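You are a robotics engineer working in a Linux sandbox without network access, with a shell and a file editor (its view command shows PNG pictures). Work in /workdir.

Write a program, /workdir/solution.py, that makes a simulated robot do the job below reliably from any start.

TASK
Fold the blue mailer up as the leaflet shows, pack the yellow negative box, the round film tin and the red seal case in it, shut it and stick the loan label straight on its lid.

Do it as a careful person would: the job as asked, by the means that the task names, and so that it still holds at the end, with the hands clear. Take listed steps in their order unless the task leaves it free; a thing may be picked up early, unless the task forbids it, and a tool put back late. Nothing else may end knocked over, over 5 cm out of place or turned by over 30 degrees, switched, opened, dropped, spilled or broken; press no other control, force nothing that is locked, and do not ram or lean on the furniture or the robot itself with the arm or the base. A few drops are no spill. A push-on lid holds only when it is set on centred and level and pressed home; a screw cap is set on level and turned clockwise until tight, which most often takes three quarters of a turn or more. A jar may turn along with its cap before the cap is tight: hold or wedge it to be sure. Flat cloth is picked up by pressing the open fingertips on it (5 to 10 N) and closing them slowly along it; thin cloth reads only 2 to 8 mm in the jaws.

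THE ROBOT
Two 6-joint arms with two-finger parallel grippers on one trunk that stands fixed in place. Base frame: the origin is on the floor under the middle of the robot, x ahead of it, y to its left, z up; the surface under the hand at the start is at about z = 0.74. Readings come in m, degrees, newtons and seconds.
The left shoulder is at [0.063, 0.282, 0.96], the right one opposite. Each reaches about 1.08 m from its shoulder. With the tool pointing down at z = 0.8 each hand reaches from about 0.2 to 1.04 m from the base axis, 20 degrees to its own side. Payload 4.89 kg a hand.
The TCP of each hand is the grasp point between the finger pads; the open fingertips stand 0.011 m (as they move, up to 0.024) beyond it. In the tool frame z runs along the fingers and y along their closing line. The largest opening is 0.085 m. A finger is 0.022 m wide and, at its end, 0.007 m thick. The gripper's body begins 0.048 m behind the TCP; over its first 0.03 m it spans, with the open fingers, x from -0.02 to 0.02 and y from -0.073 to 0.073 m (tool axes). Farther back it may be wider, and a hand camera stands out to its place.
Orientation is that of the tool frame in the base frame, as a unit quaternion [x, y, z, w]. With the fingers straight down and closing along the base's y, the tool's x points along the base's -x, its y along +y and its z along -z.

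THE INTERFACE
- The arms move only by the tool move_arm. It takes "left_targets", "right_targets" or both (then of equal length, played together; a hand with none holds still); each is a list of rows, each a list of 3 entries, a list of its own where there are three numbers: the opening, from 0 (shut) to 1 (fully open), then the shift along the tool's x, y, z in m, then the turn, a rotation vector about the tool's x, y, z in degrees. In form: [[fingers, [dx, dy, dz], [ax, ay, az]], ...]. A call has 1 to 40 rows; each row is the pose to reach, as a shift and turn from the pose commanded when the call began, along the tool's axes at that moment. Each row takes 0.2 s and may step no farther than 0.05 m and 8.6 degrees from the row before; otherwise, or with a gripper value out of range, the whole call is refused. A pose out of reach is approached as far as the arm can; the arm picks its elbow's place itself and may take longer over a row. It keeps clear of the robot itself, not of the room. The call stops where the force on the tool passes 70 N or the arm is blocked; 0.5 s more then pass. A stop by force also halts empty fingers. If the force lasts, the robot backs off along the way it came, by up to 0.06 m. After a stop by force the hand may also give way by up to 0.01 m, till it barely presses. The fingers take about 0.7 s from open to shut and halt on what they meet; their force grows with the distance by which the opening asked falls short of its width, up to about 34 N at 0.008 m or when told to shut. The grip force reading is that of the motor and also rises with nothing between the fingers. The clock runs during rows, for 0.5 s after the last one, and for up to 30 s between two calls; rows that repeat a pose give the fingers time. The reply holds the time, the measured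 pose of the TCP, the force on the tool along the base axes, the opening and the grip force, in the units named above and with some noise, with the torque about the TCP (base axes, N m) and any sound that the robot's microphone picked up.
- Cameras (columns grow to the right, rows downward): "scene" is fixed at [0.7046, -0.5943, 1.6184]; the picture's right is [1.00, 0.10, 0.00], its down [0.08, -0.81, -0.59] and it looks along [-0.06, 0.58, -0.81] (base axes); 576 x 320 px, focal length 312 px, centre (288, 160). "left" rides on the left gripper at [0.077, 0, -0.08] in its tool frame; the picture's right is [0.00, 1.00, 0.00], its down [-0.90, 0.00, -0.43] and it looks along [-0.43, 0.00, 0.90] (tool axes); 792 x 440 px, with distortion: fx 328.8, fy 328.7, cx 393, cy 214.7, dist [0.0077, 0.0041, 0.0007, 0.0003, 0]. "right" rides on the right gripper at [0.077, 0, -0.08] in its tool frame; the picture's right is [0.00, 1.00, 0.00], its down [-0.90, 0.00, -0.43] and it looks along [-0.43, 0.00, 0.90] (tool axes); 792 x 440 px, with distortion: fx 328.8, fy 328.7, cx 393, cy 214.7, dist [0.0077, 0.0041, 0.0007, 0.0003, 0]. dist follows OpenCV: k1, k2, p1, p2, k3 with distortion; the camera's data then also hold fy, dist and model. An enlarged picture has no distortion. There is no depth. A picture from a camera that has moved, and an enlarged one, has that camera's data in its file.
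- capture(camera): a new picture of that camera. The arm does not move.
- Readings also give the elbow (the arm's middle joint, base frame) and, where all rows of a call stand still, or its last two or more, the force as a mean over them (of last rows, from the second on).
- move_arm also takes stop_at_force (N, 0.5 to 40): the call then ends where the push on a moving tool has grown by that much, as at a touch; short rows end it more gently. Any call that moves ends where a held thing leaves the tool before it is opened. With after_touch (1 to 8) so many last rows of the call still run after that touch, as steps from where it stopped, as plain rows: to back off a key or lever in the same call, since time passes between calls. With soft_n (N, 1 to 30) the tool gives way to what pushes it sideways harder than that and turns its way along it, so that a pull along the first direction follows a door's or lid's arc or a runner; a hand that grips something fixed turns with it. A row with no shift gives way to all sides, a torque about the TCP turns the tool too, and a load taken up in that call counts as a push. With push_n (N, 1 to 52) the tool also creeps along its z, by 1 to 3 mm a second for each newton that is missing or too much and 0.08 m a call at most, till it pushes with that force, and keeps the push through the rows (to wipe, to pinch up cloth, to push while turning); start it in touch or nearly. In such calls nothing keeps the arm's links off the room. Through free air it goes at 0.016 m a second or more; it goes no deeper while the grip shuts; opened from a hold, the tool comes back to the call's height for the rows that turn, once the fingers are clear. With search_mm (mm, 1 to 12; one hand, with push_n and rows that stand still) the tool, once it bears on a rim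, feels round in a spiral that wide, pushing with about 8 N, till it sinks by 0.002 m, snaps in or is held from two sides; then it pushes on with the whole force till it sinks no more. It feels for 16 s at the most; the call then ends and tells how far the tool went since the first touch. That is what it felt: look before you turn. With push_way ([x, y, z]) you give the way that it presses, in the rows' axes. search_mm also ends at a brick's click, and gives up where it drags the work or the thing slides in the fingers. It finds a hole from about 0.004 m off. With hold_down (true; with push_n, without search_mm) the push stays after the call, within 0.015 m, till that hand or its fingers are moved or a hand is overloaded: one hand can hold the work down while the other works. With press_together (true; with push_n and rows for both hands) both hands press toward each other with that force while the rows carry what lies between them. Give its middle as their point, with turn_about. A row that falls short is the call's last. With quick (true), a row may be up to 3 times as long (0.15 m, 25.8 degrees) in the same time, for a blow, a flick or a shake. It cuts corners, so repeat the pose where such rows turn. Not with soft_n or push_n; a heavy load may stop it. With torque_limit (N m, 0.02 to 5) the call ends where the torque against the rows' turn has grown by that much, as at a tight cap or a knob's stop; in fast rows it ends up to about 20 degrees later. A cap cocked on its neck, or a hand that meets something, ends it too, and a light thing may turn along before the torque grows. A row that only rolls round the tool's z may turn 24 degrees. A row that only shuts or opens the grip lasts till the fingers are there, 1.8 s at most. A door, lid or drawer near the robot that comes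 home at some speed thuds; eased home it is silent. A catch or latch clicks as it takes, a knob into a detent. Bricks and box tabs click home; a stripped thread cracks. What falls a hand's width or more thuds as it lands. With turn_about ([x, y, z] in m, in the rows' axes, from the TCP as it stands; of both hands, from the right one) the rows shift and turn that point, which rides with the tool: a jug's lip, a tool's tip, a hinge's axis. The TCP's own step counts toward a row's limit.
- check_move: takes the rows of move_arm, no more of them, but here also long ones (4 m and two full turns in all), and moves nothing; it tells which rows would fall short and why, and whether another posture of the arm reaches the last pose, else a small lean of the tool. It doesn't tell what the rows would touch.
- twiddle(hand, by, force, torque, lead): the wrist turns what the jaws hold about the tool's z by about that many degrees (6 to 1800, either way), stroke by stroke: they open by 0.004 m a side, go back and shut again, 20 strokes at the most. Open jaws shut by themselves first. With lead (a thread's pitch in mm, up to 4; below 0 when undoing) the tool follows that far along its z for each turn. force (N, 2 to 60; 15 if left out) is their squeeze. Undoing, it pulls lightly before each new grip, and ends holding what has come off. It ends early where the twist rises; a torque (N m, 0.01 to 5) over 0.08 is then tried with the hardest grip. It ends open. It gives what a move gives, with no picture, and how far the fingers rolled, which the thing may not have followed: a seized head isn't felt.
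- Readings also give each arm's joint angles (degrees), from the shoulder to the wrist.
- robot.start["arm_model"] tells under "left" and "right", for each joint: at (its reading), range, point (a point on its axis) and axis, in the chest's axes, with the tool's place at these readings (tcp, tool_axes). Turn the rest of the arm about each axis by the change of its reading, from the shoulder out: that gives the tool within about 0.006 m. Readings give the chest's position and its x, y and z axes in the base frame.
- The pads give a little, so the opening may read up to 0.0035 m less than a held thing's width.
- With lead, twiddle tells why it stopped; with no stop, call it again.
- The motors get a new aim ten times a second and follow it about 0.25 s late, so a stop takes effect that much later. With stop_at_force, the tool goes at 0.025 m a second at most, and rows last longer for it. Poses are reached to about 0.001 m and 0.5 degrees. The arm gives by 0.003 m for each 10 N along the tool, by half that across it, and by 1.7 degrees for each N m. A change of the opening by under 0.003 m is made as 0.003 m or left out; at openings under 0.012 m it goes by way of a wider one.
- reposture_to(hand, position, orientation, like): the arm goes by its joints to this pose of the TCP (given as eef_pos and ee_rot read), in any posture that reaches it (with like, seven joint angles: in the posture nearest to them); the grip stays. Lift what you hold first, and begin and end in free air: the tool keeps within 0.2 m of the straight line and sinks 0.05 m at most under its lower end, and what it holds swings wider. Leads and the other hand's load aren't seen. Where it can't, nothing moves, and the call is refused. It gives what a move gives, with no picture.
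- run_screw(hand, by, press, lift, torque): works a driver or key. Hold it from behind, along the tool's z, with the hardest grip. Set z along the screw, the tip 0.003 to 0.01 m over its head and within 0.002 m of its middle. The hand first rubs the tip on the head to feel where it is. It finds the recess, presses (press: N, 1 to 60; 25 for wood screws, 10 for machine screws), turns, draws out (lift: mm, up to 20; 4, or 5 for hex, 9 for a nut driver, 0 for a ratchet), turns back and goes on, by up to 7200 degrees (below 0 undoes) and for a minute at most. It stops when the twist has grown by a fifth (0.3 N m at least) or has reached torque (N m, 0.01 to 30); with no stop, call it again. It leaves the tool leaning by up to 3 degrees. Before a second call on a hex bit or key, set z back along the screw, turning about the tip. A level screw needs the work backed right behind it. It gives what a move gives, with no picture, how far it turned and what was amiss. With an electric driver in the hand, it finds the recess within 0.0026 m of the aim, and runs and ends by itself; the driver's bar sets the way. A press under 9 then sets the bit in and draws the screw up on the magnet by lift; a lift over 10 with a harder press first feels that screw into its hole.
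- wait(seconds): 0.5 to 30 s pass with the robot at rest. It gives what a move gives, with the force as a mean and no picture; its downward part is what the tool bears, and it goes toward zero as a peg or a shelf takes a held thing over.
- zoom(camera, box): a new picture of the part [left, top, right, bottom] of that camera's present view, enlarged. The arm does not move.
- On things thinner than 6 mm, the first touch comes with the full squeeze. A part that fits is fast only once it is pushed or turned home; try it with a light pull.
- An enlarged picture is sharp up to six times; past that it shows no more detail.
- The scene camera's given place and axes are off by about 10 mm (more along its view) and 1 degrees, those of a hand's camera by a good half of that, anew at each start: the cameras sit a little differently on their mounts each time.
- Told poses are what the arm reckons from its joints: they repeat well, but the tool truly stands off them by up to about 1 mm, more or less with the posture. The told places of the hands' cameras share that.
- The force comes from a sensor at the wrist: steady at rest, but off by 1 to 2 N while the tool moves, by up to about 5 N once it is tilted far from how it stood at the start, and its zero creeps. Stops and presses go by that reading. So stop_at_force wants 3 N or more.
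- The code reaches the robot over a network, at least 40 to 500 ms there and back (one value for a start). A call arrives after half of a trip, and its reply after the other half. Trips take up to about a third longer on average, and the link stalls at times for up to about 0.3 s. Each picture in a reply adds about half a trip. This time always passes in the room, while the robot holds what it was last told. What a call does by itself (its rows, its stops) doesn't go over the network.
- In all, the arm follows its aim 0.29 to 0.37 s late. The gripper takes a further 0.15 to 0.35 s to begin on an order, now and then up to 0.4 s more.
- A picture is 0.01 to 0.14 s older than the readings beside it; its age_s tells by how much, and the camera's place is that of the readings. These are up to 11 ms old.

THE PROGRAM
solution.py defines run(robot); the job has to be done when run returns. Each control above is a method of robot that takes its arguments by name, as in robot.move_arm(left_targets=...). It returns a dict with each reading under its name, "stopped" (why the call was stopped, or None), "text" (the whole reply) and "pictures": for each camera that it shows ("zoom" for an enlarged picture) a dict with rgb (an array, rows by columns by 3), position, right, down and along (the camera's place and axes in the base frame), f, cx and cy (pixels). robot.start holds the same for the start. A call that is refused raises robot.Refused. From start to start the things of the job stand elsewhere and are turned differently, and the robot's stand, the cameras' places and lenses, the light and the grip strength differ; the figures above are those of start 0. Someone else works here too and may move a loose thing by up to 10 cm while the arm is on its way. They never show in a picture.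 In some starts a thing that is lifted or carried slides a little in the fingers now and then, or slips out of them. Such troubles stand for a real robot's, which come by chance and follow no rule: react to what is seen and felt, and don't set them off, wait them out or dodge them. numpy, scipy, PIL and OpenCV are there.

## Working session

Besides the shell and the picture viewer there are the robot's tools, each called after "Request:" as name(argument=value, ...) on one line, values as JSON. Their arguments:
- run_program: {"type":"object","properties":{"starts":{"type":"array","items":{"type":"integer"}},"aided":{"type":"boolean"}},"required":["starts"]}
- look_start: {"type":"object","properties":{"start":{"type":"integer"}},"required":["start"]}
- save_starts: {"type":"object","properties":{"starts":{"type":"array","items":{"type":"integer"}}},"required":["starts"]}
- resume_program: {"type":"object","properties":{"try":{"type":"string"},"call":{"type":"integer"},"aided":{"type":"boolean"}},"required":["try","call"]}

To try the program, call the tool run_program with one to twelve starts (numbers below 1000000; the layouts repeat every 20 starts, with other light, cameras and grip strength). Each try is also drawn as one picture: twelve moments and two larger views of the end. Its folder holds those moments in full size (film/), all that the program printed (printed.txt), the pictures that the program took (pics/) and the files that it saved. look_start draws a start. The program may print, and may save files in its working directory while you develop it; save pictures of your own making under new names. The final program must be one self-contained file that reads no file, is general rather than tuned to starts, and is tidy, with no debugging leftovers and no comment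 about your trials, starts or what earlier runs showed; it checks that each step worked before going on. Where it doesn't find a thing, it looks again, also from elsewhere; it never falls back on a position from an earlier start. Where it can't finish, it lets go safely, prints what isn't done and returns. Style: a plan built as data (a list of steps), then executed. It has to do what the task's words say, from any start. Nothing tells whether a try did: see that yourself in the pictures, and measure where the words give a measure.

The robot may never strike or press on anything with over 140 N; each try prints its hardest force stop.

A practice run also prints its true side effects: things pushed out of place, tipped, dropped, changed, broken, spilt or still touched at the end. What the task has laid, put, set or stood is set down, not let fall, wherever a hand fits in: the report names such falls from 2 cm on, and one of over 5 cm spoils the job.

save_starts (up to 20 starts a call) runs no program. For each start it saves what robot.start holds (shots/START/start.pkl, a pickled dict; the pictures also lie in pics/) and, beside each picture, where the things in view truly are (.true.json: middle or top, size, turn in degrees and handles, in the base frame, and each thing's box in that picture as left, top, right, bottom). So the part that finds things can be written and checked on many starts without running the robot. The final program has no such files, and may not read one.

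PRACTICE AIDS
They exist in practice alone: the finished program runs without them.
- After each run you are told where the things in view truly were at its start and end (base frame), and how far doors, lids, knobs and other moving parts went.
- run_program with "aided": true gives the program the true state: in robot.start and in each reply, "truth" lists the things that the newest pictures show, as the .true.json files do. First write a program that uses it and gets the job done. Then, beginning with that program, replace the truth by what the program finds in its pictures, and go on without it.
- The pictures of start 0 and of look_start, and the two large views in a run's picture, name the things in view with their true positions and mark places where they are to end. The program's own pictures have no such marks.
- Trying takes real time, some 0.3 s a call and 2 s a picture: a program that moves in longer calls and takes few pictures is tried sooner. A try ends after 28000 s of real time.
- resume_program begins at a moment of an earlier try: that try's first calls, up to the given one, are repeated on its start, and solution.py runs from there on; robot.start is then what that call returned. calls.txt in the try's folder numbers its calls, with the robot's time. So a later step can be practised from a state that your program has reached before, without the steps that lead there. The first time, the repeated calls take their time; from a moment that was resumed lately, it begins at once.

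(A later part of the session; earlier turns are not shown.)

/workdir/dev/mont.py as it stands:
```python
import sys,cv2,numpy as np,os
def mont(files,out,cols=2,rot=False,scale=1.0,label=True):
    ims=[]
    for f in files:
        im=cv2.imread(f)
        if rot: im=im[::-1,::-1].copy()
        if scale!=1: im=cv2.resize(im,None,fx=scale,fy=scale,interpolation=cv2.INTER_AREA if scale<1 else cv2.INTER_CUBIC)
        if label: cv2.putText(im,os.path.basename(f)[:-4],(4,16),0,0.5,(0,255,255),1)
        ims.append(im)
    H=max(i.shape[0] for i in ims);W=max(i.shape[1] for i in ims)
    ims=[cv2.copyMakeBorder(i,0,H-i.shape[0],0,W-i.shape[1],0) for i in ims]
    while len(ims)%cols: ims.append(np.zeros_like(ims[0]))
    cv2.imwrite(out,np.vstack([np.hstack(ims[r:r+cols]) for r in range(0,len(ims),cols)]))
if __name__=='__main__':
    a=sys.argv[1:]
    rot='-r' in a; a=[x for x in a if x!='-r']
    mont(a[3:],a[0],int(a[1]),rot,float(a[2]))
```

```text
truly, parts that move: blue mailer right back ear turns from 90 (shut) to 0 (open) degrees: 0 at the start, -59.7 to 170.4 on the way, 89.6 at the end; blue mailer right outer wall turns from 90 (shut) to 0 (open) degrees: 0 at the start, 0 to 90.5 on the way, 89.6 at the end; blue mailer right wall top turns from 90 (shut) to 0 (open) degrees: 0 at the start, -0.6 to 82.2 on the way, 80.9 at the end; blue mailer right inner wall turns from 90 (shut) to 0 (open) degrees: 0 at the start, 0 to 140.7 on the way, 98.4 at the end; blue mailer right lid wing turns from 90 (shut) to 0 (open) degrees: 0 at the start, 0 to 172 on the way, 91.8 at the end; blue mailer back wall turns from 90 (shut) to 0 (open) degrees: -0 at the start, -0 to 155.2 on the way, 90.7 at the end; blue mailer right front ear turns from 90 (shut) to 0 (open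) degrees: -0 at the start, -63.1 to 172 on the way, 89.6 at the end; blue mailer lid turns from 90 (shut) to 0 (open) degrees: 0 at the start, -41.6 to 91.5 on the way, 91.5 at the end
Hitch in "roll the right wall in": the edge has slipped off the finger
All done.

start 91130: the program ran to its end; ended at 685 s after 316 calls; force stops 0; side effects: none; picture: runs/061_start91130/film.png
truly, at the start (base frame, m): blue mailer middle [0.623, 0.006, 0.741], turned -96.0 degrees; yellow negative box middle [0.664, 0.367, 0.753], turned 175.0 degrees; blue mailer inside top [0.627, 0.006, 0.743], turned -96.0 degrees; round film tin middle [0.671, 0.448, 0.753], turned 175.0 degrees; red seal case middle [0.678, 0.529, 0.753], turned 175.0 degrees; loan label middle [0.73, -0.295, 0.815], turned -63.0 degrees; pine loan tray middle [0.671, 0.447, 0.745], turned 175.0 degrees; blue mailer right wall top middle [0.606, -0.168, 0.741], turned to 0.0 degrees (shut 90.0, open 0.0); blue mailer right outer wall middle [0.609, -0.133, 0.741], turned to 0.0 degrees (shut 90.0, open 0.0); blue mailer right inner wall middle [0.602, -0.202, 0.741], turned to 0.0 degrees (shut 90.0, open 0.0); blue mailer right back ear middle [0.701, -0.134, 0.741], turned to 0.0 degrees (shut 90.0, open 0.0); blue mailer right front ear middle [0.519, -0.116, 0.741], turned to -0.0 degrees (shut 90.0, open 0.0); label feeder middle [0.763, -0.278, 0.777], turned -63.0 degrees; blue mailer left inner wall middle [0.643, 0.215, 0.741], turned to 0.0 degrees (shut 90.0, open 0.0); blue mailer back wall middle [0.715, -0.002, 0.741], turned to 0.0 degrees (shut 90.0, open 0.0); blue mailer right lid wing middle [0.796, -0.131, 0.741], turned to 0.0 degrees (shut 90.0, open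 0.0)
truly, at the end (base frame, m): blue mailer middle [0.613, 0.053, 0.741], turned -92.0 degrees; yellow negative box middle [0.664, 0.367, 0.753], turned 175.0 degrees; blue mailer inside top [0.617, 0.053, 0.743], turned -92.0 degrees; round film tin middle [0.671, 0.448, 0.753], turned 175.0 degrees; red seal case middle [0.678, 0.529, 0.753], turned 175.0 degrees; loan label middle [0.73, -0.295, 0.815], turned -63.0 degrees; blue mailer tuck flap middle [0.666, 0.052, 0.95], turned to 25.4 degrees (shut 90.0, open 0.0); blue mailer right lid wing middle [0.673, -0.069, 0.865], turned to 0.0 degrees (shut 90.0, open 0.0); blue mailer left lid wing middle [0.68, 0.172, 0.865], turned to 0.0 degrees (shut 90.0, open 0.0); blue mailer left wall top middle [0.616, 0.158, 0.805], turned to 80.6 degrees (shut 90.0, open 0.0); blue mailer right wall top middle [0.61, -0.052, 0.805], turned to 82.3 degrees (shut 90.0, open 0.0); blue mailer lid middle [0.677, 0.051, 0.864], turned to -0.1 degrees (shut 90.0, open 0.0); blue mailer left outer wall middle [0.616, 0.162, 0.773], turned to 89.6 degrees (shut 90.0, open 0.0); blue mailer right outer wall middle [0.61, -0.055, 0.773], turned to 89.6 degrees (shut 90.0, open 0.0); blue mailer left inner wall middle [0.616, 0.155, 0.775], turned to 98.7 degrees (shut 90.0, open 0.0); blue mailer right inner wall middle [0.61, -0.048, 0.774], turned to 96.9 degrees (shut 90.0, open 0.0)
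truly, parts that move: blue mailer right wall top turns from 90 (shut) to 0 (open) degrees: 0 at the start, -0.6 to 83.5 on the way, 82.3 at the end; blue mailer right outer wall turns from 90 (shut) to 0 (open) degrees: 0 at the start, 0 to 90.5 on the way, 89.6 at the end; blue mailer right inner wall turns from 90 (shut) to 0 (open) degrees: 0 at the start, 0 to 140.1 on the way, 96.9 at the end; blue mailer right back ear turns from 90 (shut) to 0 (open) degrees: 0 at the start, -59 to 169.8 on the way, 89.5 at the end; blue mailer right front ear turns from 90 (shut) to 0 (open) degrees: -0 at the start, -64.9 to 172 on the way, 89.5 at the end; blue mailer left inner wall turns from 90 (shut) to 0 (open) degrees: 0 at the start, 0 to 140.9 on the way, 98.7 at the end; blue mailer back wall turns from 90 (shut) to 0 (open) degrees: 0 at the start, 0 to 155.1 on the way, 89.2 at the end; blue mailer right lid wing turns from 90 (shut) to 0 (open) degrees: 0 at the start, 0 to 0 on the way, 0 at the end
Hitch in "roll the right wall in": the edge has slipped off the finger
Hitch in "pack the yellow negative box": a thing is not to be found
Hitch in "pack the yellow negative box": the yellow negative box is out of sight
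Hitch in "pack the yellow negative box": the yellow negative box is out of sight
Hitch in "pack the yellow negative box": the yellow negative box is out of sight
Hitch in "pack the yellow negative box": a thing is not to be found
Not done: pack the yellow negative box; slide the yellow negative box to its end; pack the round film tin; slide the round film tin to its end; pack the red seal case; fold the right wing in; fold the left wing in; fold the flap in; shut the lid; lay the label on the lid; press the label on

start 7052: the program ran to its end; ended at 937 s after 389 calls; force stops 0; side effects: none; picture: runs/061_start7052/film.png
truly, at the start (base frame, m): blue mailer middle [0.455, 0.009, 0.741], turned -98.0 degrees; yellow negative box middle [0.62, 0.345, 0.753], turned -90.0 degrees; blue mailer inside top [0.459, 0.008, 0.743], turned -98.0 degrees; round film tin middle [0.539, 0.345, 0.753], turned -90.0 degrees; red seal case middle [0.458, 0.345, 0.753], turned -90.0 degrees; loan label middle [0.564, -0.357, 0.815], turned -93.0 degrees; pine loan tray middle [0.54, 0.345, 0.745], turned -90.0 degrees; blue mailer left inner wall middle [0.483, 0.216, 0.741], turned to 0.0 degrees (shut 90.0, open 0.0); blue mailer left wall top middle [0.478, 0.182, 0.741], turned to 0.0 degrees (shut 90.0, open 0.0); blue mailer right back ear middle [0.528, -0.135, 0.741], turned to 0.0 degrees (shut 90.0, open 0.0); blue mailer right lid wing middle [0.623, -0.136, 0.741], turned to 0.0 degrees (shut 90.0, open 0.0); blue mailer left outer wall middle [0.474, 0.147, 0.741], turned to 0.0 degrees (shut 90.0, open 0.0); blue mailer back wall middle [0.547, -0.004, 0.741], turned to 0.0 degrees (shut 90.0, open 0.0); blue mailer right outer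 wall middle [0.436, -0.13, 0.741], turned to 0.0 degrees (shut 90.0, open 0.0); blue mailer lid middle [0.638, -0.016, 0.741], turned to 0.0 degrees (shut 90.0, open 0.0); blue mailer right wall top middle [0.432, -0.165, 0.741], turned to 0.0 degrees (shut 90.0, open 0.0)
truly, at the end (base frame, m): loan label middle [0.585, 0.01, 0.804], turned -93.0 degrees; blue mailer left wall top middle [0.584, 0.135, 0.805], turned to 86.0 degrees (shut 90.0, open 0.0); blue mailer right wall top middle [0.583, -0.076, 0.805], turned to 81.6 degrees (shut 90.0, open 0.0); blue mailer left lid wing middle [0.585, 0.127, 0.779], turned to 90.1 degrees (shut 90.0, open 0.0); blue mailer right lid wing middle [0.584, -0.067, 0.779], turned to 90.1 degrees (shut 90.0, open 0.0); blue mailer left outer wall middle [0.584, 0.138, 0.773], turned to 89.6 degrees (shut 90.0, open 0.0); blue mailer right outer wall middle [0.583, -0.079, 0.773], turned to 89.6 degrees (shut 90.0, open 0.0); blue mailer right inner wall middle [0.583, -0.072, 0.774], turned to 97.7 degrees (shut 90.0, open 0.0); blue mailer left inner wall middle [0.584, 0.131, 0.774], turned to 93.3 degrees (shut 90.0, open 0.0); blue mailer lid middle [0.584, 0.03, 0.802], turned to 91.5 degrees (shut 90.0, open 0.0); blue mailer front wall middle [0.522, 0.03, 0.773], turned to 89.4 degrees (shut 90.0, open 0.0); blue mailer tuck flap middle [0.525, 0.03, 0.772], turned to 88.1 degrees (shut 90.0, open 0.0); blue mailer back wall middle [0.645, 0.029, 0.773], turned to 90.7 degrees (shut 90.0, open 0.0); pine loan tray middle [0.539, 0.345, 0.745], turned -90.0 degrees; label feeder middle [0.6, -0.359, 0.777], turned -93.0 degrees
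truly, parts that move: blue mailer left inner wall turns from 90 (shut) to 0 (open) degrees: 0 at the start, 0 to 138.8 on the way, 93.3 at the end; blue mailer left wall top turns from 90 (shut) to 0 (open) degrees: 0 at the start, -0.6 to 87.3 on the way, 86 at the end; blue mailer right back ear turns from 90 (shut) to 0 (open) degrees: 0 at the start, -32.7 to 171 on the way, 89.6 at the end; blue mailer right lid wing turns from 90 (shut) to 0 (open) degrees: 0 at the start, 0 to 172 on the way, 90.1 at the end; blue mailer left outer wall turns from 90 (shut) to 0 (open) degrees: 0 at the start, 0 to 90.4 on the way, 89.6 at the end; blue mailer back wall turns from 90 (shut) to 0 (open) degrees: 0 at the start, 0 to 155.5 on the way, 90.7 at the end; blue mailer right outer wall turns from 90 (shut) to 0 (open) degrees: 0 at the start, 0 to 90.5 on the way, 89.6 at the end; blue mailer lid turns from 90 (shut) to 0 (open) degrees: 0 at the start, -42.8 to 91.5 on the way, 91.5 at the end
All done.

start 333334: the program ran to its end; ended at 981 s after 390 calls; force stops 0; side effects: none; picture: runs/061_start333334/film.png
truly, at the start (base frame, m): blue mailer middle [0.561, -0.051, 0.741], turned -138.0 degrees; yellow negative box middle [0.62, 0.245, 0.753], turned -90.0 degrees; blue mailer inside top [0.564, -0.054, 0.743], turned -138.0 degrees; round film tin middle [0.539, 0.245, 0.753], turned -90.0 degrees; red seal case middle [0.458, 0.245, 0.753], turned -90.0 degrees; loan label middle [0.555, -0.467, 0.815], turned -84.0 degrees; blue mailer right lid wing middle [0.597, -0.269, 0.741], turned to 0.0 degrees (shut 90.0, open 0.0); pine loan tray middle [0.54, 0.245, 0.745], turned -90.0 degrees; small yellow t-shirt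 middle [0.799, 0.403, 0.783], its own corners (two of the hem, then the upper outer ends) [[0.736, 0.415, 0.747], [0.815, 0.427, 0.747], [0.822, 0.335, 0.766], [0.743, 0.46, 0.746]], the middle of its top edge [0.89, 0.349, 0.746], 15% lying open; blue mailer right back ear middle [0.525, -0.208, 0.741], turned to 0.0 degrees (shut 90.0, open 0.0); small linen hamper middle [0.795, 0.402, 0.785], turned -90.0 degrees; blue mailer lid middle [0.685, -0.187, 0.741], turned to 0.0 degrees (shut 90.0, open 0.0); label feeder middle [0.592, -0.463, 0.777], turned -84.0 degrees; blue mailer back wall middle [0.624, -0.12, 0.741], turned to -0.0 degrees (shut 90.0, open 0.0); blue mailer tuck flap middle [0.744, -0.252, 0.741], turned to -0.0 degrees (shut 90.0, open 0.0); blue mailer right outer wall middle [0.457, -0.145, 0.741], turned to 0.0 degrees (shut 90.0, open 0.0)
truly, at the end (base frame, m): loan label middle [0.586, -0.098, 0.804], turned -91.0 degrees; blue mailer left wall top middle [0.584, 0.027, 0.805], turned to 88.9 degrees (shut 90.0, open 0.0); blue mailer right wall top middle [0.584, -0.183, 0.805], turned to 82.0 degrees (shut 90.0, open 0.0); blue mailer left lid wing middle [0.585, 0.019, 0.779], turned to 90.6 degrees (shut 90.0, open 0.0); blue mailer right lid wing middle [0.585, -0.175, 0.779], turned to 90.6 degrees (shut 90.0, open 0.0); blue mailer left outer wall middle [0.584, 0.031, 0.773], turned to 89.6 degrees (shut 90.0, open 0.0); blue mailer right outer wall middle [0.584, -0.186, 0.773], turned to 89.6 degrees (shut 90.0, open 0.0); blue mailer right inner wall middle [0.584, -0.179, 0.774], turned to 97.3 degrees (shut 90.0, open 0.0); blue mailer left inner wall middle [0.584, 0.024, 0.774], turned to 90.5 degrees (shut 90.0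, open 0.0); blue mailer lid middle [0.585, -0.078, 0.802], turned to 91.5 degrees (shut 90.0, open 0.0); blue mailer front wall middle [0.522, -0.078, 0.773], turned to 89.4 degrees (shut 90.0, open 0.0); blue mailer tuck flap middle [0.526, -0.078, 0.772], turned to 88.1 degrees (shut 90.0, open 0.0); blue mailer back wall middle [0.645, -0.078, 0.773], turned to 90.7 degrees (shut 90.0, open 0.0); label feeder middle [0.592, -0.463, 0.777], turned -84.0 degrees; pine loan tray middle [0.541, 0.245, 0.745], turned -90.0 degrees
truly, parts that move: blue mailer right lid wing turns from 90 (shut) to 0 (open) degrees: 0 at the start, 0 to 172 on the way, 90.6 at the end; blue mailer right back ear turns from 90 (shut) to 0 (open) degrees: 0 at the start, -62.4 to 172 on the way, 89.6 at the end; blue mailer lid turns from 90 (shut) to 0 (open) degrees: 0 at the start, -43.7 to 91.5 on the way, 91.5 at the end; blue mailer back wall turns from 90 (shut) to 0 (open) degrees: -0 at the start, -0 to 156.1 on the way, 90.7 at the end; blue mailer tuck flap turns from 90 (shut) to 0 (open) degrees: -0 at the start, -0 to 109.1 on the way, 88.1 at the end; blue mailer right outer wall turns from 90 (shut) to 0 (open) degrees: 0 at the start, 0 to 90.5 on the way, 89.6 at the end; blue mailer left front ear turns from 90 (shut) to 0 (open) degrees: -0 at the start, -67 to 172 on the way, 89.5 at the end; blue mailer left inner wall turns from 90 (shut) to 0 (open) degrees: 0 at the start, 0 to 139.6 on the way, 90.5 at the end
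All done.

start 58216: the program ran to its end; ended at 1005 s after 391 calls; force stops 0; side effects: none; picture: runs/061_start58216/film.png
truly, at the start (base frame, m): blue mailer middle [0.681, -0.129, 0.741], turned -74.0 degrees; yellow negative box middle [0.82, 0.245, 0.753], turned -90.0 degrees; blue mailer inside top [0.685, -0.128, 0.743], turned -74.0 degrees; round film tin middle [0.739, 0.245, 0.753], turned -90.0 degrees; red seal case middle [0.658, 0.245, 0.753], turned -90.0 degrees; loan label middle [0.72, -0.472, 0.815], turned -103.0 degrees; blue mailer right front ear middle [0.629, -0.281, 0.741], turned to -0.0 degrees (shut 90.0, open 0.0); blue mailer front wall middle [0.592, -0.154, 0.741], turned to 0.0 degrees (shut 90.0, open 0.0); blue mailer left inner wall middle [0.624, 0.072, 0.741], turned to 0.0 degrees (shut 90.0, open 0.0); blue mailer left wall top middle [0.633, 0.039, 0.741], turned to 0.0 degrees (shut 90.0, open 0.0); blue mailer right outer wall middle [0.719, -0.264, 0.741], turned to 0.0 degrees (shut 90.0, open 0.0); pine loan tray middle [0.74, 0.245, 0.745], turned -90.0 degrees; blue mailer right wall top middle [0.729, -0.297, 0.741], turned to 0.0 degrees (shut 90.0, open 0.0); blue mailer right inner wall middle [0.738, -0.33, 0.741], turned to 0.0 degrees (shut 90.0, open 0.0); blue mailer left outer wall middle [0.643, 0.006, 0.741], turned to 0.0 degrees (shut 90.0, open 0.0); blue mailer left front ear middle [0.557, -0.027, 0.741], turned to -0.0 degrees (shut 90.0, open 0.0)
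truly, at the end (base frame, m): loan label middle [0.655, -0.111, 0.804], turned -90.0 degrees; blue mailer left wall top middle [0.652, 0.015, 0.805], turned to 84.0 degrees (shut 90.0, open 0.0); blue mailer right wall top middle [0.654, -0.196, 0.805], turned to 79.4 degrees (shut 90.0, open 0.0); blue mailer left lid wing middle [0.653, 0.006, 0.779], turned to 90.6 degrees (shut 90.0, open 0.0); blue mailer right lid wing middle [0.655, -0.187, 0.779], turned to 90.6 degrees (shut 90.0, open 0.0); blue mailer left outer wall middle [0.652, 0.018, 0.773], turned to 89.6 degrees (shut 90.0, open 0.0); blue mailer left inner wall middle [0.652, 0.011, 0.774], turned to 95.3 degrees (shut 90.0, open 0.0); blue mailer right outer wall middle [0.654, -0.199, 0.773], turned to 89.7 degrees (shut 90.0, open 0.0); blue mailer right inner wall middle [0.654, -0.192, 0.775], turned to 99.8 degrees (shut 90.0, open 0.0); blue mailer lid middle [0.654, -0.09, 0.802], turned to 91.5 degrees (shut 90.0, open 0.0); blue mailer front wall middle [0.591, -0.091, 0.773], turned to 89.4 degrees (shut 90.0, open 0.0); blue mailer tuck flap middle [0.594, -0.091, 0.772], turned to 88.1 degrees (shut 90.0, open 0.0); blue mailer back wall middle [0.714, -0.09, 0.773], turned to 90.7 degrees (shut 90.0, open 0.0); pine loan tray middle [0.739, 0.245, 0.745], turned -90.0 degrees; label feeder middle [0.756, -0.481, 0.777], turned -103.0 degrees
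truly, parts that move: blue mailer right front ear turns from 90 (shut) to 0 (open) degrees: -0 at the start, -65.6 to 172 on the way, 89.6 at the end; blue mailer front wall turns from 90 (shut) to 0 (open) degrees: 0 at the start, 0 to 157.9 on the way, 89.4 at the end; blue mailer left inner wall turns from 90 (shut) to 0 (open) degrees: 0 at the start, 0 to 139.8 on the way, 95.3 at the end; blue mailer left wall top turns from 90 (shut) to 0 (open) degrees: 0 at the start, -0.8 to 85.3 on the way, 84 at the end; blue mailer right outer wall turns from 90 (shut) to 0 (open) degrees: 0 at the start, 0 to 90.5 on the way, 89.7 at the end; blue mailer right wall top turns from 90 (shut) to 0 (open) degrees: 0 at the start, -0.7 to 80.7 on the way, 79.4 at the end; blue mailer right inner wall turns from 90 (shut) to 0 (open) degrees: 0 at the start, 0 to 140.8 on the way, 99.8 at the end; blue mailer left outer wall turns from 90 (shut) to 0 (open) degrees: 0 at the start, 0 to 90.5 on the way, 89.6 at the end
All done.

start 749999: the program ran to its end; ended at 1005 s after 394 calls; force stops 0; side effects: none; picture: runs/061_start749999/film.png
truly, at the start (base frame, m): blue mailer middle [0.661, 0.099, 0.741], turned -98.0 degrees; yellow negative box middle [0.659, 0.569, 0.753], turned 7.0 degrees; blue mailer inside top [0.665, 0.099, 0.743], turned -98.0 degrees; round film tin middle [0.669, 0.489, 0.753], turned 7.0 degrees; red seal case middle [0.679, 0.408, 0.753], turned 7.0 degrees; loan label middle [0.674, -0.244, 0.815], turned -74.0 degrees; blue mailer right front ear middle [0.552, -0.019, 0.741], turned to -0.0 degrees (shut 90.0, open 0.0); blue mailer right outer wall middle [0.641, -0.039, 0.741], turned to 0.0 degrees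 (shut 90.0, open 0.0); pine loan tray middle [0.669, 0.49, 0.745], turned 7.0 degrees; blue mailer right wall top middle [0.637, -0.074, 0.741], turned to 0.0 degrees (shut 90.0, open 0.0); blue mailer front wall middle [0.569, 0.112, 0.741], turned to 0.0 degrees (shut 90.0, open 0.0); blue mailer right inner wall middle [0.632, -0.108, 0.741], turned to 0.0 degrees (shut 90.0, open 0.0); blue mailer right back ear middle [0.733, -0.045, 0.741], turned to 0.0 degrees (shut 90.0, open 0.0); blue mailer left inner wall middle [0.69, 0.306, 0.741], turned to 0.0 degrees (shut 90.0, open 0.0); blue mailer back wall middle [0.753, 0.086, 0.741], turned to 0.0 degrees (shut 90.0, open 0.0); blue mailer left wall top middle [0.685, 0.272, 0.741], turned to 0.0 degrees (shut 90.0, open 0.0)
truly, at the end (base frame, m): loan label middle [0.646, 0.131, 0.804], turned -90.0 degrees; blue mailer left wall top middle [0.646, 0.252, 0.805], turned to 84.8 degrees (shut 90.0, open 0.0); blue mailer right wall top middle [0.645, 0.041, 0.805], turned to 81.6 degrees (shut 90.0, open 0.0); blue mailer left lid wing middle [0.646, 0.243, 0.779], turned to 90.7 degrees (shut 90.0, open 0.0); blue mailer right lid wing middle [0.646, 0.05, 0.779], turned to 91.0 degrees (shut 90.0, open 0.0); blue mailer left outer wall middle [0.646, 0.255, 0.773], turned to 89.6 degrees (shut 90.0, open 0.0); blue mailer left inner wall middle [0.646, 0.248, 0.774], turned to 94.5 degrees (shut 90.0, open 0.0); blue mailer right outer wall middle [0.645, 0.038, 0.773], turned to 89.6 degrees (shut 90.0, open 0.0); blue mailer right inner wall middle [0.645, 0.045, 0.774], turned to 97.7 degrees (shut 90.0, open 0.0); blue mailer lid middle [0.646, 0.147, 0.802], turned to 91.5 degrees (shut 90.0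, open 0.0); blue mailer front wall middle [0.583, 0.147, 0.773], turned to 89.4 degrees (shut 90.0, open 0.0); blue mailer tuck flap middle [0.587, 0.147, 0.772], turned to 88.1 degrees (shut 90.0, open 0.0); blue mailer back wall middle [0.706, 0.146, 0.773], turned to 90.7 degrees (shut 90.0, open 0.0); label feeder middle [0.71, -0.233, 0.777], turned -74.0 degrees; pine loan tray middle [0.669, 0.49, 0.745], turned 7.0 degrees
truly, parts that move: blue mailer right front ear turns from 90 (shut) to 0 (open) degrees: -0 at the start, -65 to 172 on the way, 89.5 at the end; blue mailer right outer wall turns from 90 (shut) to 0 (open) degrees: 0 at the start, 0 to 90.5 on the way, 89.6 at the end; blue mailer right wall top turns from 90 (shut) to 0 (open) degrees: 0 at the start, -0.8 to 82.8 on the way, 81.6 at the end; blue mailer front wall turns from 90 (shut) to 0 (open) degrees: 0 at the start, 0 to 157.3 on the way, 89.4 at the end; blue mailer right inner wall turns from 90 (shut) to 0 (open) degrees: 0 at the start, 0 to 141 on the way, 97.7 at the end; blue mailer right back ear turns from 90 (shut) to 0 (open) degrees: 0 at the start, -33.2 to 167.7 on the way, 89.6 at the end; blue mailer left inner wall turns from 90 (shut) to 0 (open) degrees: 0 at the start, 0 to 140 on the way, 94.5 at the end; blue mailer back wall turns from 90 (shut) to 0 (open) degrees: 0 at the start, 0 to 155.7 on the way, 90.7 at the end
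All done.

start 120071: the program ran to its end; ended at 1054 s after 416 calls; force stops 0; side effects: none; picture: runs/061_start120071/film.png
truly, at the start (base frame, m): blue mailer middle [0.552, 0.132, 0.741], turned -122.0 degrees; yellow negative box middle [0.502, 0.542, 0.753], turned 11.0 degrees; blue mailer inside top [0.555, 0.13, 0.743], turned -122.0 degrees; round film tin middle [0.516, 0.462, 0.753], turned 11.0 degrees; red seal case middle [0.531, 0.382, 0.753], turned 11.0 degrees; loan label middle [0.592, -0.265, 0.815], turned -97.0 degrees; pine loan tray middle [0.516, 0.463, 0.745], turned 11.0 degrees; blue mailer right back ear middle [0.559, -0.029, 0.741], turned to 0.0 degrees (shut 90.0, open 0.0); blue mailer right outer wall middle [0.478, 0.013, 0.741], turned to 0.0 degrees (shut 90.0, open 0.0); blue mailer right lid wing middle [0.645, -0.069, 0.741], turned to 0.0 degrees (shut 90.0, open 0.0); blue mailer right wall top middle [0.459, -0.017, 0.741], turned to 0.0 degrees (shut 90.0, open 0.0); blue mailer right inner wall middle [0.441, -0.046, 0.741], turned to 0.0 degrees (shut 90.0, open 0.0); blue mailer back wall middle [0.631, 0.082, 0.741], turned to 0.0 degrees (shut 90.0, open 0.0); blue mailer lid middle [0.708, 0.034, 0.741], turned to 0.0 degrees (shut 90.0, open 0.0); blue mailer right front ear middle [0.404, 0.068, 0.741], turned to -0.0 degrees (shut 90.0, open 0.0); small yellow t-shirt middle [0.799, 0.603, 0.783], its own corners (two of the hem, then the upper outer ends) [[0.736, 0.615, 0.747], [0.815, 0.627, 0.747], [0.822, 0.535, 0.766], [0.743, 0.66, 0.746]], the middle of its top edge [0.89, 0.549, 0.746], 15% lying open
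truly, at the end (base frame, m): loan label middle [0.596, 0.044, 0.804], turned -90.0 degrees; blue mailer right wall top middle [0.595, -0.046, 0.805], turned to 79.9 degrees (shut 90.0, open 0.0); blue mailer left wall top middle [0.594, 0.164, 0.805], turned to 83.2 degrees (shut 90.0, open 0.0); blue mailer right lid wing middle [0.595, -0.038, 0.779], turned to 90.7 degrees (shut 90.0, open 0.0); blue mailer left lid wing middle [0.595, 0.156, 0.779], turned to 90.7 degrees (shut 90.0, open 0.0); blue mailer right outer wall middle [0.595, -0.05, 0.773], turned to 89.6 degrees (shut 90.0, open 0.0); blue mailer right inner wall middle [0.595, -0.042, 0.775], turned to 99.3 degrees (shut 90.0, open 0.0); blue mailer left outer wall middle [0.594, 0.167, 0.773], turned to 89.6 degrees (shut 90.0, open 0.0); blue mailer left inner wall middle [0.594, 0.16, 0.774], turned to 96.1 degrees (shut 90.0, open 0.0); blue mailer lid middle [0.595, 0.059, 0.802], turned to 91.5 degrees (shut 90.0, open 0.0); label feeder middle [0.628, -0.269, 0.777], turned -97.0 degrees; blue mailer front wall middle [0.532, 0.059, 0.773], turned to 89.4 degrees (shut 90.0, open 0.0); blue mailer tuck flap middle [0.536, 0.059, 0.772], turned to 88.1 degrees (shut 90.0, open 0.0); blue mailer back wall middle [0.655, 0.059, 0.773], turned to 90.7 degrees (shut 90.0, open 0.0); pine loan tray middle [0.516, 0.463, 0.745], turned 11.0 degrees
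truly, parts that move: blue mailer right back ear turns from 90 (shut) to 0 (open) degrees: 0 at the start, -61 to 167.8 on the way, 89.6 at the end; blue mailer right outer wall turns from 90 (shut) to 0 (open) degrees: 0 at the start, 0 to 90.5 on the way, 89.6 at the end; blue mailer right lid wing turns from 90 (shut) to 0 (open) degrees: 0 at the start, 0 to 172 on the way, 90.7 at the end; blue mailer right wall top turns from 90 (shut) to 0 (open) degrees: 0 at the start, -0.7 to 81.2 on the way, 79.9 at the end; blue mailer right inner wall turns from 90 (shut) to 0 (open) degrees: 0 at the start, 0 to 140.9 on the way, 99.3 at the end; blue mailer back wall turns from 90 (shut) to 0 (open) degrees: 0 at the start, 0 to 155.7 on the way, 90.7 at the end; blue mailer lid turns from 90 (shut) to 0 (open) degrees: 0 at the start, -42.5 to 91.5 on the way, 91.5 at the end; blue mailer right front ear turns from 90 (shut) to 0 (open) degrees: -0 at the start, -64.1 to 172 on the way, 89.6 at the end
Hitch in "fold the front wall up": the edge has slipped off the finger
All done.

start 44455: the program ran to its end; ended at 989 s after 384 calls; force stops 0; side effects: none; picture: runs/061_start44455/film.png
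truly, at the start (base frame, m): blue mailer middle [0.566, -0.048, 0.741], turned -102.0 degrees; yellow negative box middle [0.708, 0.273, 0.753], turned -92.0 degrees; blue mailer inside top [0.57, -0.049, 0.743], turned -102.0 degrees; round film tin middle [0.627, 0.276, 0.753], turned -92.0 degrees; red seal case middle [0.546, 0.279, 0.753], turned -92.0 degrees; loan label middle [0.536, -0.405, 0.815], turned -94.0 degrees; pine loan tray middle [0.628, 0.276, 0.745], turned -92.0 degrees; blue mailer right back ear middle [0.629, -0.197, 0.741], turned to 0.0 degrees (shut 90.0, open 0.0); blue mailer right lid wing middle [0.723, -0.204, 0.741], turned to 0.0 degrees (shut 90.0, open 0.0); label feeder middle [0.573, -0.408, 0.777], turned -94.0 degrees; blue mailer left inner wall middle [0.61, 0.157, 0.741], turned to 0.0 degrees (shut 90.0, open 0.0); blue mailer right inner wall middle [0.523, -0.253, 0.741], turned to 0.0 degrees (shut 90.0, open 0.0); blue mailer right wall top middle [0.53, -0.219, 0.741], turned to 0.0 degrees (shut 90.0, open 0.0); blue mailer right outer wall middle [0.537, -0.185, 0.741], turned to 0.0 degrees (shut 90.0, open 0.0); small yellow t-shirt middle [0.799, 0.453, 0.783], its own corners (two of the hem, then the upper outer ends) [[0.736, 0.465, 0.747], [0.815, 0.477, 0.747], [0.822, 0.385, 0.766], [0.743, 0.51, 0.746]], the middle of its top edge [0.89, 0.399, 0.746], 15% lying open; blue mailer left wall top middle [0.602, 0.123, 0.741], turned to 0.0 degrees (shut 90.0, open 0.0)
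truly, at the end (base frame, m): loan label middle [0.678, -0.106, 0.804], turned -89.0 degrees; blue mailer right wall top middle [0.678, -0.194, 0.805], turned to 80.5 degrees (shut 90.0, open 0.0); blue mailer left wall top middle [0.673, 0.017, 0.805], turned to 80.5 degrees (shut 90.0, open 0.0); blue mailer right lid wing middle [0.678, -0.185, 0.779], turned to 91.0 degrees (shut 90.0, open 0.0); blue mailer left lid wing middle [0.674, 0.008, 0.779], turned to 90.9 degrees (shut 90.0, open 0.0); blue mailer right outer wall middle [0.678, -0.197, 0.773], turned to 89.6 degrees (shut 90.0, open 0.0); blue mailer right inner wall middle [0.678, -0.19, 0.775], turned to 98.8 degrees (shut 90.0, open 0.0); blue mailer left outer wall middle [0.673, 0.02, 0.773], turned to 89.6 degrees (shut 90.0, open 0.0); blue mailer left inner wall middle [0.673, 0.013, 0.775], turned to 98.7 degrees (shut 90.0, open 0.0); blue mailer lid middle [0.676, -0.089, 0.802], turned to 91.5 degrees (shut 90.0, open 0.0); label feeder middle [0.574, -0.408, 0.777], turned -94.0 degrees; blue mailer front wall middle [0.614, -0.09, 0.773], turned to 89.4 degrees (shut 90.0, open 0.0); blue mailer tuck flap middle [0.617, -0.09, 0.772], turned to 88.1 degrees (shut 90.0, open 0.0); blue mailer back wall middle [0.737, -0.087, 0.773], turned to 90.7 degrees (shut 90.0, open 0.0); pine loan tray middle [0.629, 0.276, 0.745], turned -92.0 degrees; mailer leaflet middle [0.984, -0.037, 0.873], turned -83.0 degrees
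truly, parts that move: blue mailer right back ear turns from 90 (shut) to 0 (open) degrees: 0 at the start, -60.6 to 169.7 on the way, 89.6 at the end; blue mailer right lid wing turns from 90 (shut) to 0 (open) degrees: 0 at the start, 0 to 172 on the way, 91 at the end; blue mailer left inner wall turns from 90 (shut) to 0 (open) degrees: 0 at the start, 0 to 140.7 on the way, 98.7 at the end; blue mailer right inner wall turns from 90 (shut) to 0 (open) degrees: 0 at the start, 0 to 141 on the way, 98.8 at the end; blue mailer right wall top turns from 90 (shut) to 0 (open) degrees: 0 at the start, -0.7 to 81.7 on the way, 80.5 at the end; blue mailer right outer wall turns from 90 (shut) to 0 (open) degrees: 0 at the start, 0 to 90.4 on the way, 89.6 at the end; blue mailer left wall top turns from 90 (shut) to 0 (open) degrees: 0 at the start, -0.7 to 81.8 on the way, 80.5 at the end; blue mailer left outer wall turns from 90 (shut) to 0 (open) degrees: 0 at the start, 0 to 90.4 on the way, 89.6 at the end
All done.

start 602203: the program ran to its end; ended at 934 s after 381 calls; force stops 0; side effects: none; picture: runs/061_start602203/film.png
truly, at the start (base frame, m): blue mailer middle [0.468, 0.038, 0.741], turned -101.0 degrees; yellow negative box middle [0.62, 0.395, 0.753], turned -90.0 degrees; blue mailer inside top [0.472, 0.038, 0.743], turned -101.0 degrees; round film tin middle [0.539, 0.395, 0.753], turned -90.0 degrees; red seal case middle [0.458, 0.395, 0.753], turned -90.0 degrees; loan label middle [0.574, -0.287, 0.815], turned -91.0 degrees; blue mailer right lid wing middle [0.628, -0.115, 0.741], turned to 0.0 degrees (shut 90.0, open 0.0); pine loan tray middle [0.54, 0.395, 0.745], turned -90.0 degrees; blue mailer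 lid middle [0.65, 0.004, 0.741], turned to 0.0 degrees (shut 90.0, open 0.0); blue mailer right back ear middle [0.534, -0.109, 0.741], turned to 0.0 degrees (shut 90.0, open 0.0); blue mailer tuck flap middle [0.736, -0.013, 0.741], turned to -0.0 degrees (shut 90.0, open 0.0); blue mailer back wall middle [0.56, 0.021, 0.741], turned to 0.0 degrees (shut 90.0, open 0.0); blue mailer left inner wall middle [0.508, 0.244, 0.741], turned to 0.0 degrees (shut 90.0, open 0.0); label feeder middle [0.611, -0.288, 0.777], turned -91.0 degrees; blue mailer left wall top middle [0.501, 0.21, 0.741], turned to 0.0 degrees (shut 90.0, open 0.0); blue mailer right outer wall middle [0.442, -0.099, 0.741], turned to 0.0 degrees (shut 90.0, open 0.0)
truly, at the end (base frame, m): loan label middle [0.584, 0.08, 0.804], turned -90.0 degrees; blue mailer left wall top middle [0.585, 0.203, 0.805], turned to 88.8 degrees (shut 90.0, open 0.0); blue mailer right wall top middle [0.583, -0.008, 0.805], turned to 83.2 degrees (shut 90.0, open 0.0); blue mailer left lid wing middle [0.585, 0.195, 0.779], turned to 89.9 degrees (shut 90.0, open 0.0); blue mailer right lid wing middle [0.583, 0.001, 0.779], turned to 90.0 degrees (shut 90.0, open 0.0); blue mailer left outer wall middle [0.585, 0.206, 0.773], turned to 89.6 degrees (shut 90.0, open 0.0); blue mailer right outer wall middle [0.582, -0.011, 0.773], turned to 89.6 degrees (shut 90.0, open 0.0); blue mailer left inner wall middle [0.585, 0.199, 0.774], turned to 90.5 degrees (shut 90.0, open 0.0); blue mailer right inner wall middle [0.583, -0.004, 0.774], turned to 96.1 degrees (shut 90.0, open 0.0); blue mailer lid middle [0.584, 0.098, 0.802], turned to 91.5 degrees (shut 90.0, open 0.0); blue mailer front wall middle [0.522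, 0.098, 0.773], turned to 89.4 degrees (shut 90.0, open 0.0); blue mailer tuck flap middle [0.525, 0.098, 0.772], turned to 88.1 degrees (shut 90.0, open 0.0); pine loan tray middle [0.539, 0.395, 0.745], turned -90.0 degrees; blue mailer back wall middle [0.645, 0.097, 0.773], turned to 90.7 degrees (shut 90.0, open 0.0); label feeder middle [0.611, -0.288, 0.777], turned -91.0 degrees
truly, parts that move: blue mailer right lid wing turns from 90 (shut) to 0 (open) degrees: 0 at the start, 0 to 172 on the way, 90 at the end; blue mailer lid turns from 90 (shut) to 0 (open) degrees: 0 at the start, -43.6 to 91.5 on the way, 91.5 at the end; blue mailer right back ear turns from 90 (shut) to 0 (open) degrees: 0 at the start, -34.3 to 169.6 on the way, 89.6 at the end; blue mailer tuck flap turns from 90 (shut) to 0 (open) degrees: -0 at the start, -0 to 109.8 on the way, 88.1 at the end; blue mailer back wall turns from 90 (shut) to 0 (open) degrees: 0 at the start, 0 to 156.3 on the way, 90.7 at the end; blue mailer left inner wall turns from 90 (shut) to 0 (open) degrees: 0 at the start, 0 to 138.1 on the way, 90.5 at the end; blue mailer left wall top turns from 90 (shut) to 0 (open) degrees: 0 at the start, -0.8 to 90.2 on the way, 88.8 at the end; blue mailer right outer wall turns from 90 (shut) to 0 (open) degrees: 0 at the start, 0 to 90.5 on the way, 89.6 at the end
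All done.

start 86422: the program ran to its end; ended at 1131 s after 422 calls; force stops 0; side effects: none; picture: runs/061_start86422/film.png
truly, at the start (base frame, m): blue mailer middle [0.551, -0.099, 0.741], turned -109.0 degrees; yellow negative box middle [0.67, 0.245, 0.753], turned -90.0 degrees; blue mailer inside top [0.555, -0.1, 0.743], turned -109.0 degrees; round film tin middle [0.589, 0.245, 0.753], turned -90.0 degrees; red seal case middle [0.508, 0.245, 0.753], turned -90.0 degrees; loan label middle [0.625, -0.392, 0.815], turned -126.0 degrees; blue mailer right back ear middle [0.595, -0.254, 0.741], turned to 0.0 degrees (shut 90.0, open 0.0); pine loan tray middle [0.59, 0.245, 0.745], turned -90.0 degrees; label feeder middle [0.655, -0.414, 0.777], turned -126.0 degrees; blue mailer right outer wall middle [0.506, -0.231, 0.741], turned to 0.0 degrees (shut 90.0, open 0.0); blue mailer right wall top middle [0.494, -0.264, 0.741], turned to 0.0 degrees (shut 90.0, open 0.0); blue mailer right lid wing middle [0.687, -0.273, 0.741], turned to 0.0 degrees (shut 90.0, open 0.0); blue mailer right inner wall middle [0.483, -0.297, 0.741], turned to 0.0 degrees (shut 90.0, open 0.0); blue mailer left inner wall middle [0.619, 0.099, 0.741], turned to 0.0 degrees (shut 90.0, open 0.0); blue mailer back wall middle [0.639, -0.129, 0.741], turned to 0.0 degrees (shut 90.0, open 0.0); blue mailer left wall top middle [0.608, 0.067, 0.741], turned to 0.0 degrees (shut 90.0, open 0.0)
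truly, at the end (base frame, m): loan label middle [0.598, -0.128, 0.804], turned -90.0 degrees; blue mailer right wall top middle [0.595, -0.216, 0.805], turned to 82.6 degrees (shut 90.0, open 0.0); blue mailer left wall top middle [0.595, -0.006, 0.805], turned to 80.4 degrees (shut 90.0, open 0.0); blue mailer right lid wing middle [0.596, -0.208, 0.779], turned to 91.1 degrees (shut 90.0, open 0.0); blue mailer left lid wing middle [0.596, -0.015, 0.779], turned to 91.2 degrees (shut 90.0, open 0.0); blue mailer right outer wall middle [0.595, -0.22, 0.773], turned to 89.6 degrees (shut 90.0, open 0.0); blue mailer left outer wall middle [0.595, -0.003, 0.773], turned to 89.6 degrees (shut 90.0, open 0.0); blue mailer right inner wall middle [0.595, -0.213, 0.774], turned to 96.7 degrees (shut 90.0, open 0.0); blue mailer left inner wall middle [0.595, -0.01, 0.775], turned to 98.8 degrees (shut 90.0, open 0.0); blue mailer lid middle [0.596, -0.111, 0.802], turned to 91.5 degrees (shut 90.0, open 0.0); label feeder middle [0.648, -0.414, 0.777], turned -120.0 degrees; blue mailer front wall middle [0.533, -0.111, 0.773], turned to 89.4 degrees (shut 90.0, open 0.0); blue mailer tuck flap middle [0.537, -0.111, 0.772], turned to 88.1 degrees (shut 90.0, open 0.0); blue mailer back wall middle [0.656, -0.111, 0.773], turned to 90.7 degrees (shut 90.0, open 0.0); pine loan tray middle [0.59, 0.245, 0.745], turned -90.0 degrees
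truly, parts that move: blue mailer right back ear turns from 90 (shut) to 0 (open) degrees: 0 at the start, -60.3 to 170.7 on the way, 89.6 at the end; blue mailer right outer wall turns from 90 (shut) to 0 (open) degrees: 0 at the start, 0 to 90.5 on the way, 89.6 at the end; blue mailer right wall top turns from 90 (shut) to 0 (open) degrees: 0 at the start, -0.4 to 83.9 on the way, 82.6 at the end; blue mailer right lid wing turns from 90 (shut) to 0 (open) degrees: 0 at the start, 0 to 172 on the way, 91.1 at the end; blue mailer right inner wall turns from 90 (shut) to 0 (open) degrees: 0 at the start, 0 to 141.1 on the way, 96.7 at the end; blue mailer left inner wall turns from 90 (shut) to 0 (open) degrees: 0 at the start, 0 to 140.1 on the way, 98.8 at the end; blue mailer back wall turns from 90 (shut) to 0 (open) degrees: 0 at the start, 0 to 155.4 on the way, 90.7 at the end; blue mailer left wall top turns from 90 (shut) to 0 (open) degrees: 0 at the start, -0.7 to 81.8 on the way, 80.4 at the end
Hitch in "roll the right wall in": the edge has slipped off the finger
All done.
```

```bash
cd /workdir && ls runs/061_start91130/pics | grep png | awk -F_ '$1>225 || $1<22' | tr '\n' ' '; p=runs/061_start91130/pics; f=$(ls $p | grep left.png | awk -F_ '$1>232' | head -12 | sed "s#^#$p/#"); python3 dev/mont.py /tmp/m1.png 3 0.62 $f
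```

```text
000_left.png 000_right.png 000_scene.png 002_left.png 003_right.png 006_left.png 007_right.png 009_left.png 012_left.png 014_right.png 017_right.png 019_left.png 020_right.png 227_left.png 228_right.png 230_left.png 259_left.png 260_right.png 262_left.png 264_left.png 266_left.png 268_left.png 270_left.png 272_left.png 274_left.png 276_left.png 278_left.png 279_right.png 282_left.png 284_left.png 286_left.png 288_left.png 290_left.png 292_left.png 294_left.png 296_left.png 299_left.png 300_right.png 302_left.png 305_left.png 307_left.png 309_left.png 311_left.png 313_left.png 315_left.png 317_left.png 320_left.png 321_right.png 323_left.png 325_left.png 327_left.png 330_left.png 332_left.png 334_left.png 337_left.png 338_right.png 340_left.png 342_left.png 344_left.png 346_left.png 348_left.png 350_left.png 352_left.png 355_left.png 357_left.png 359_left.png 361_left.png 362_right.png 
```

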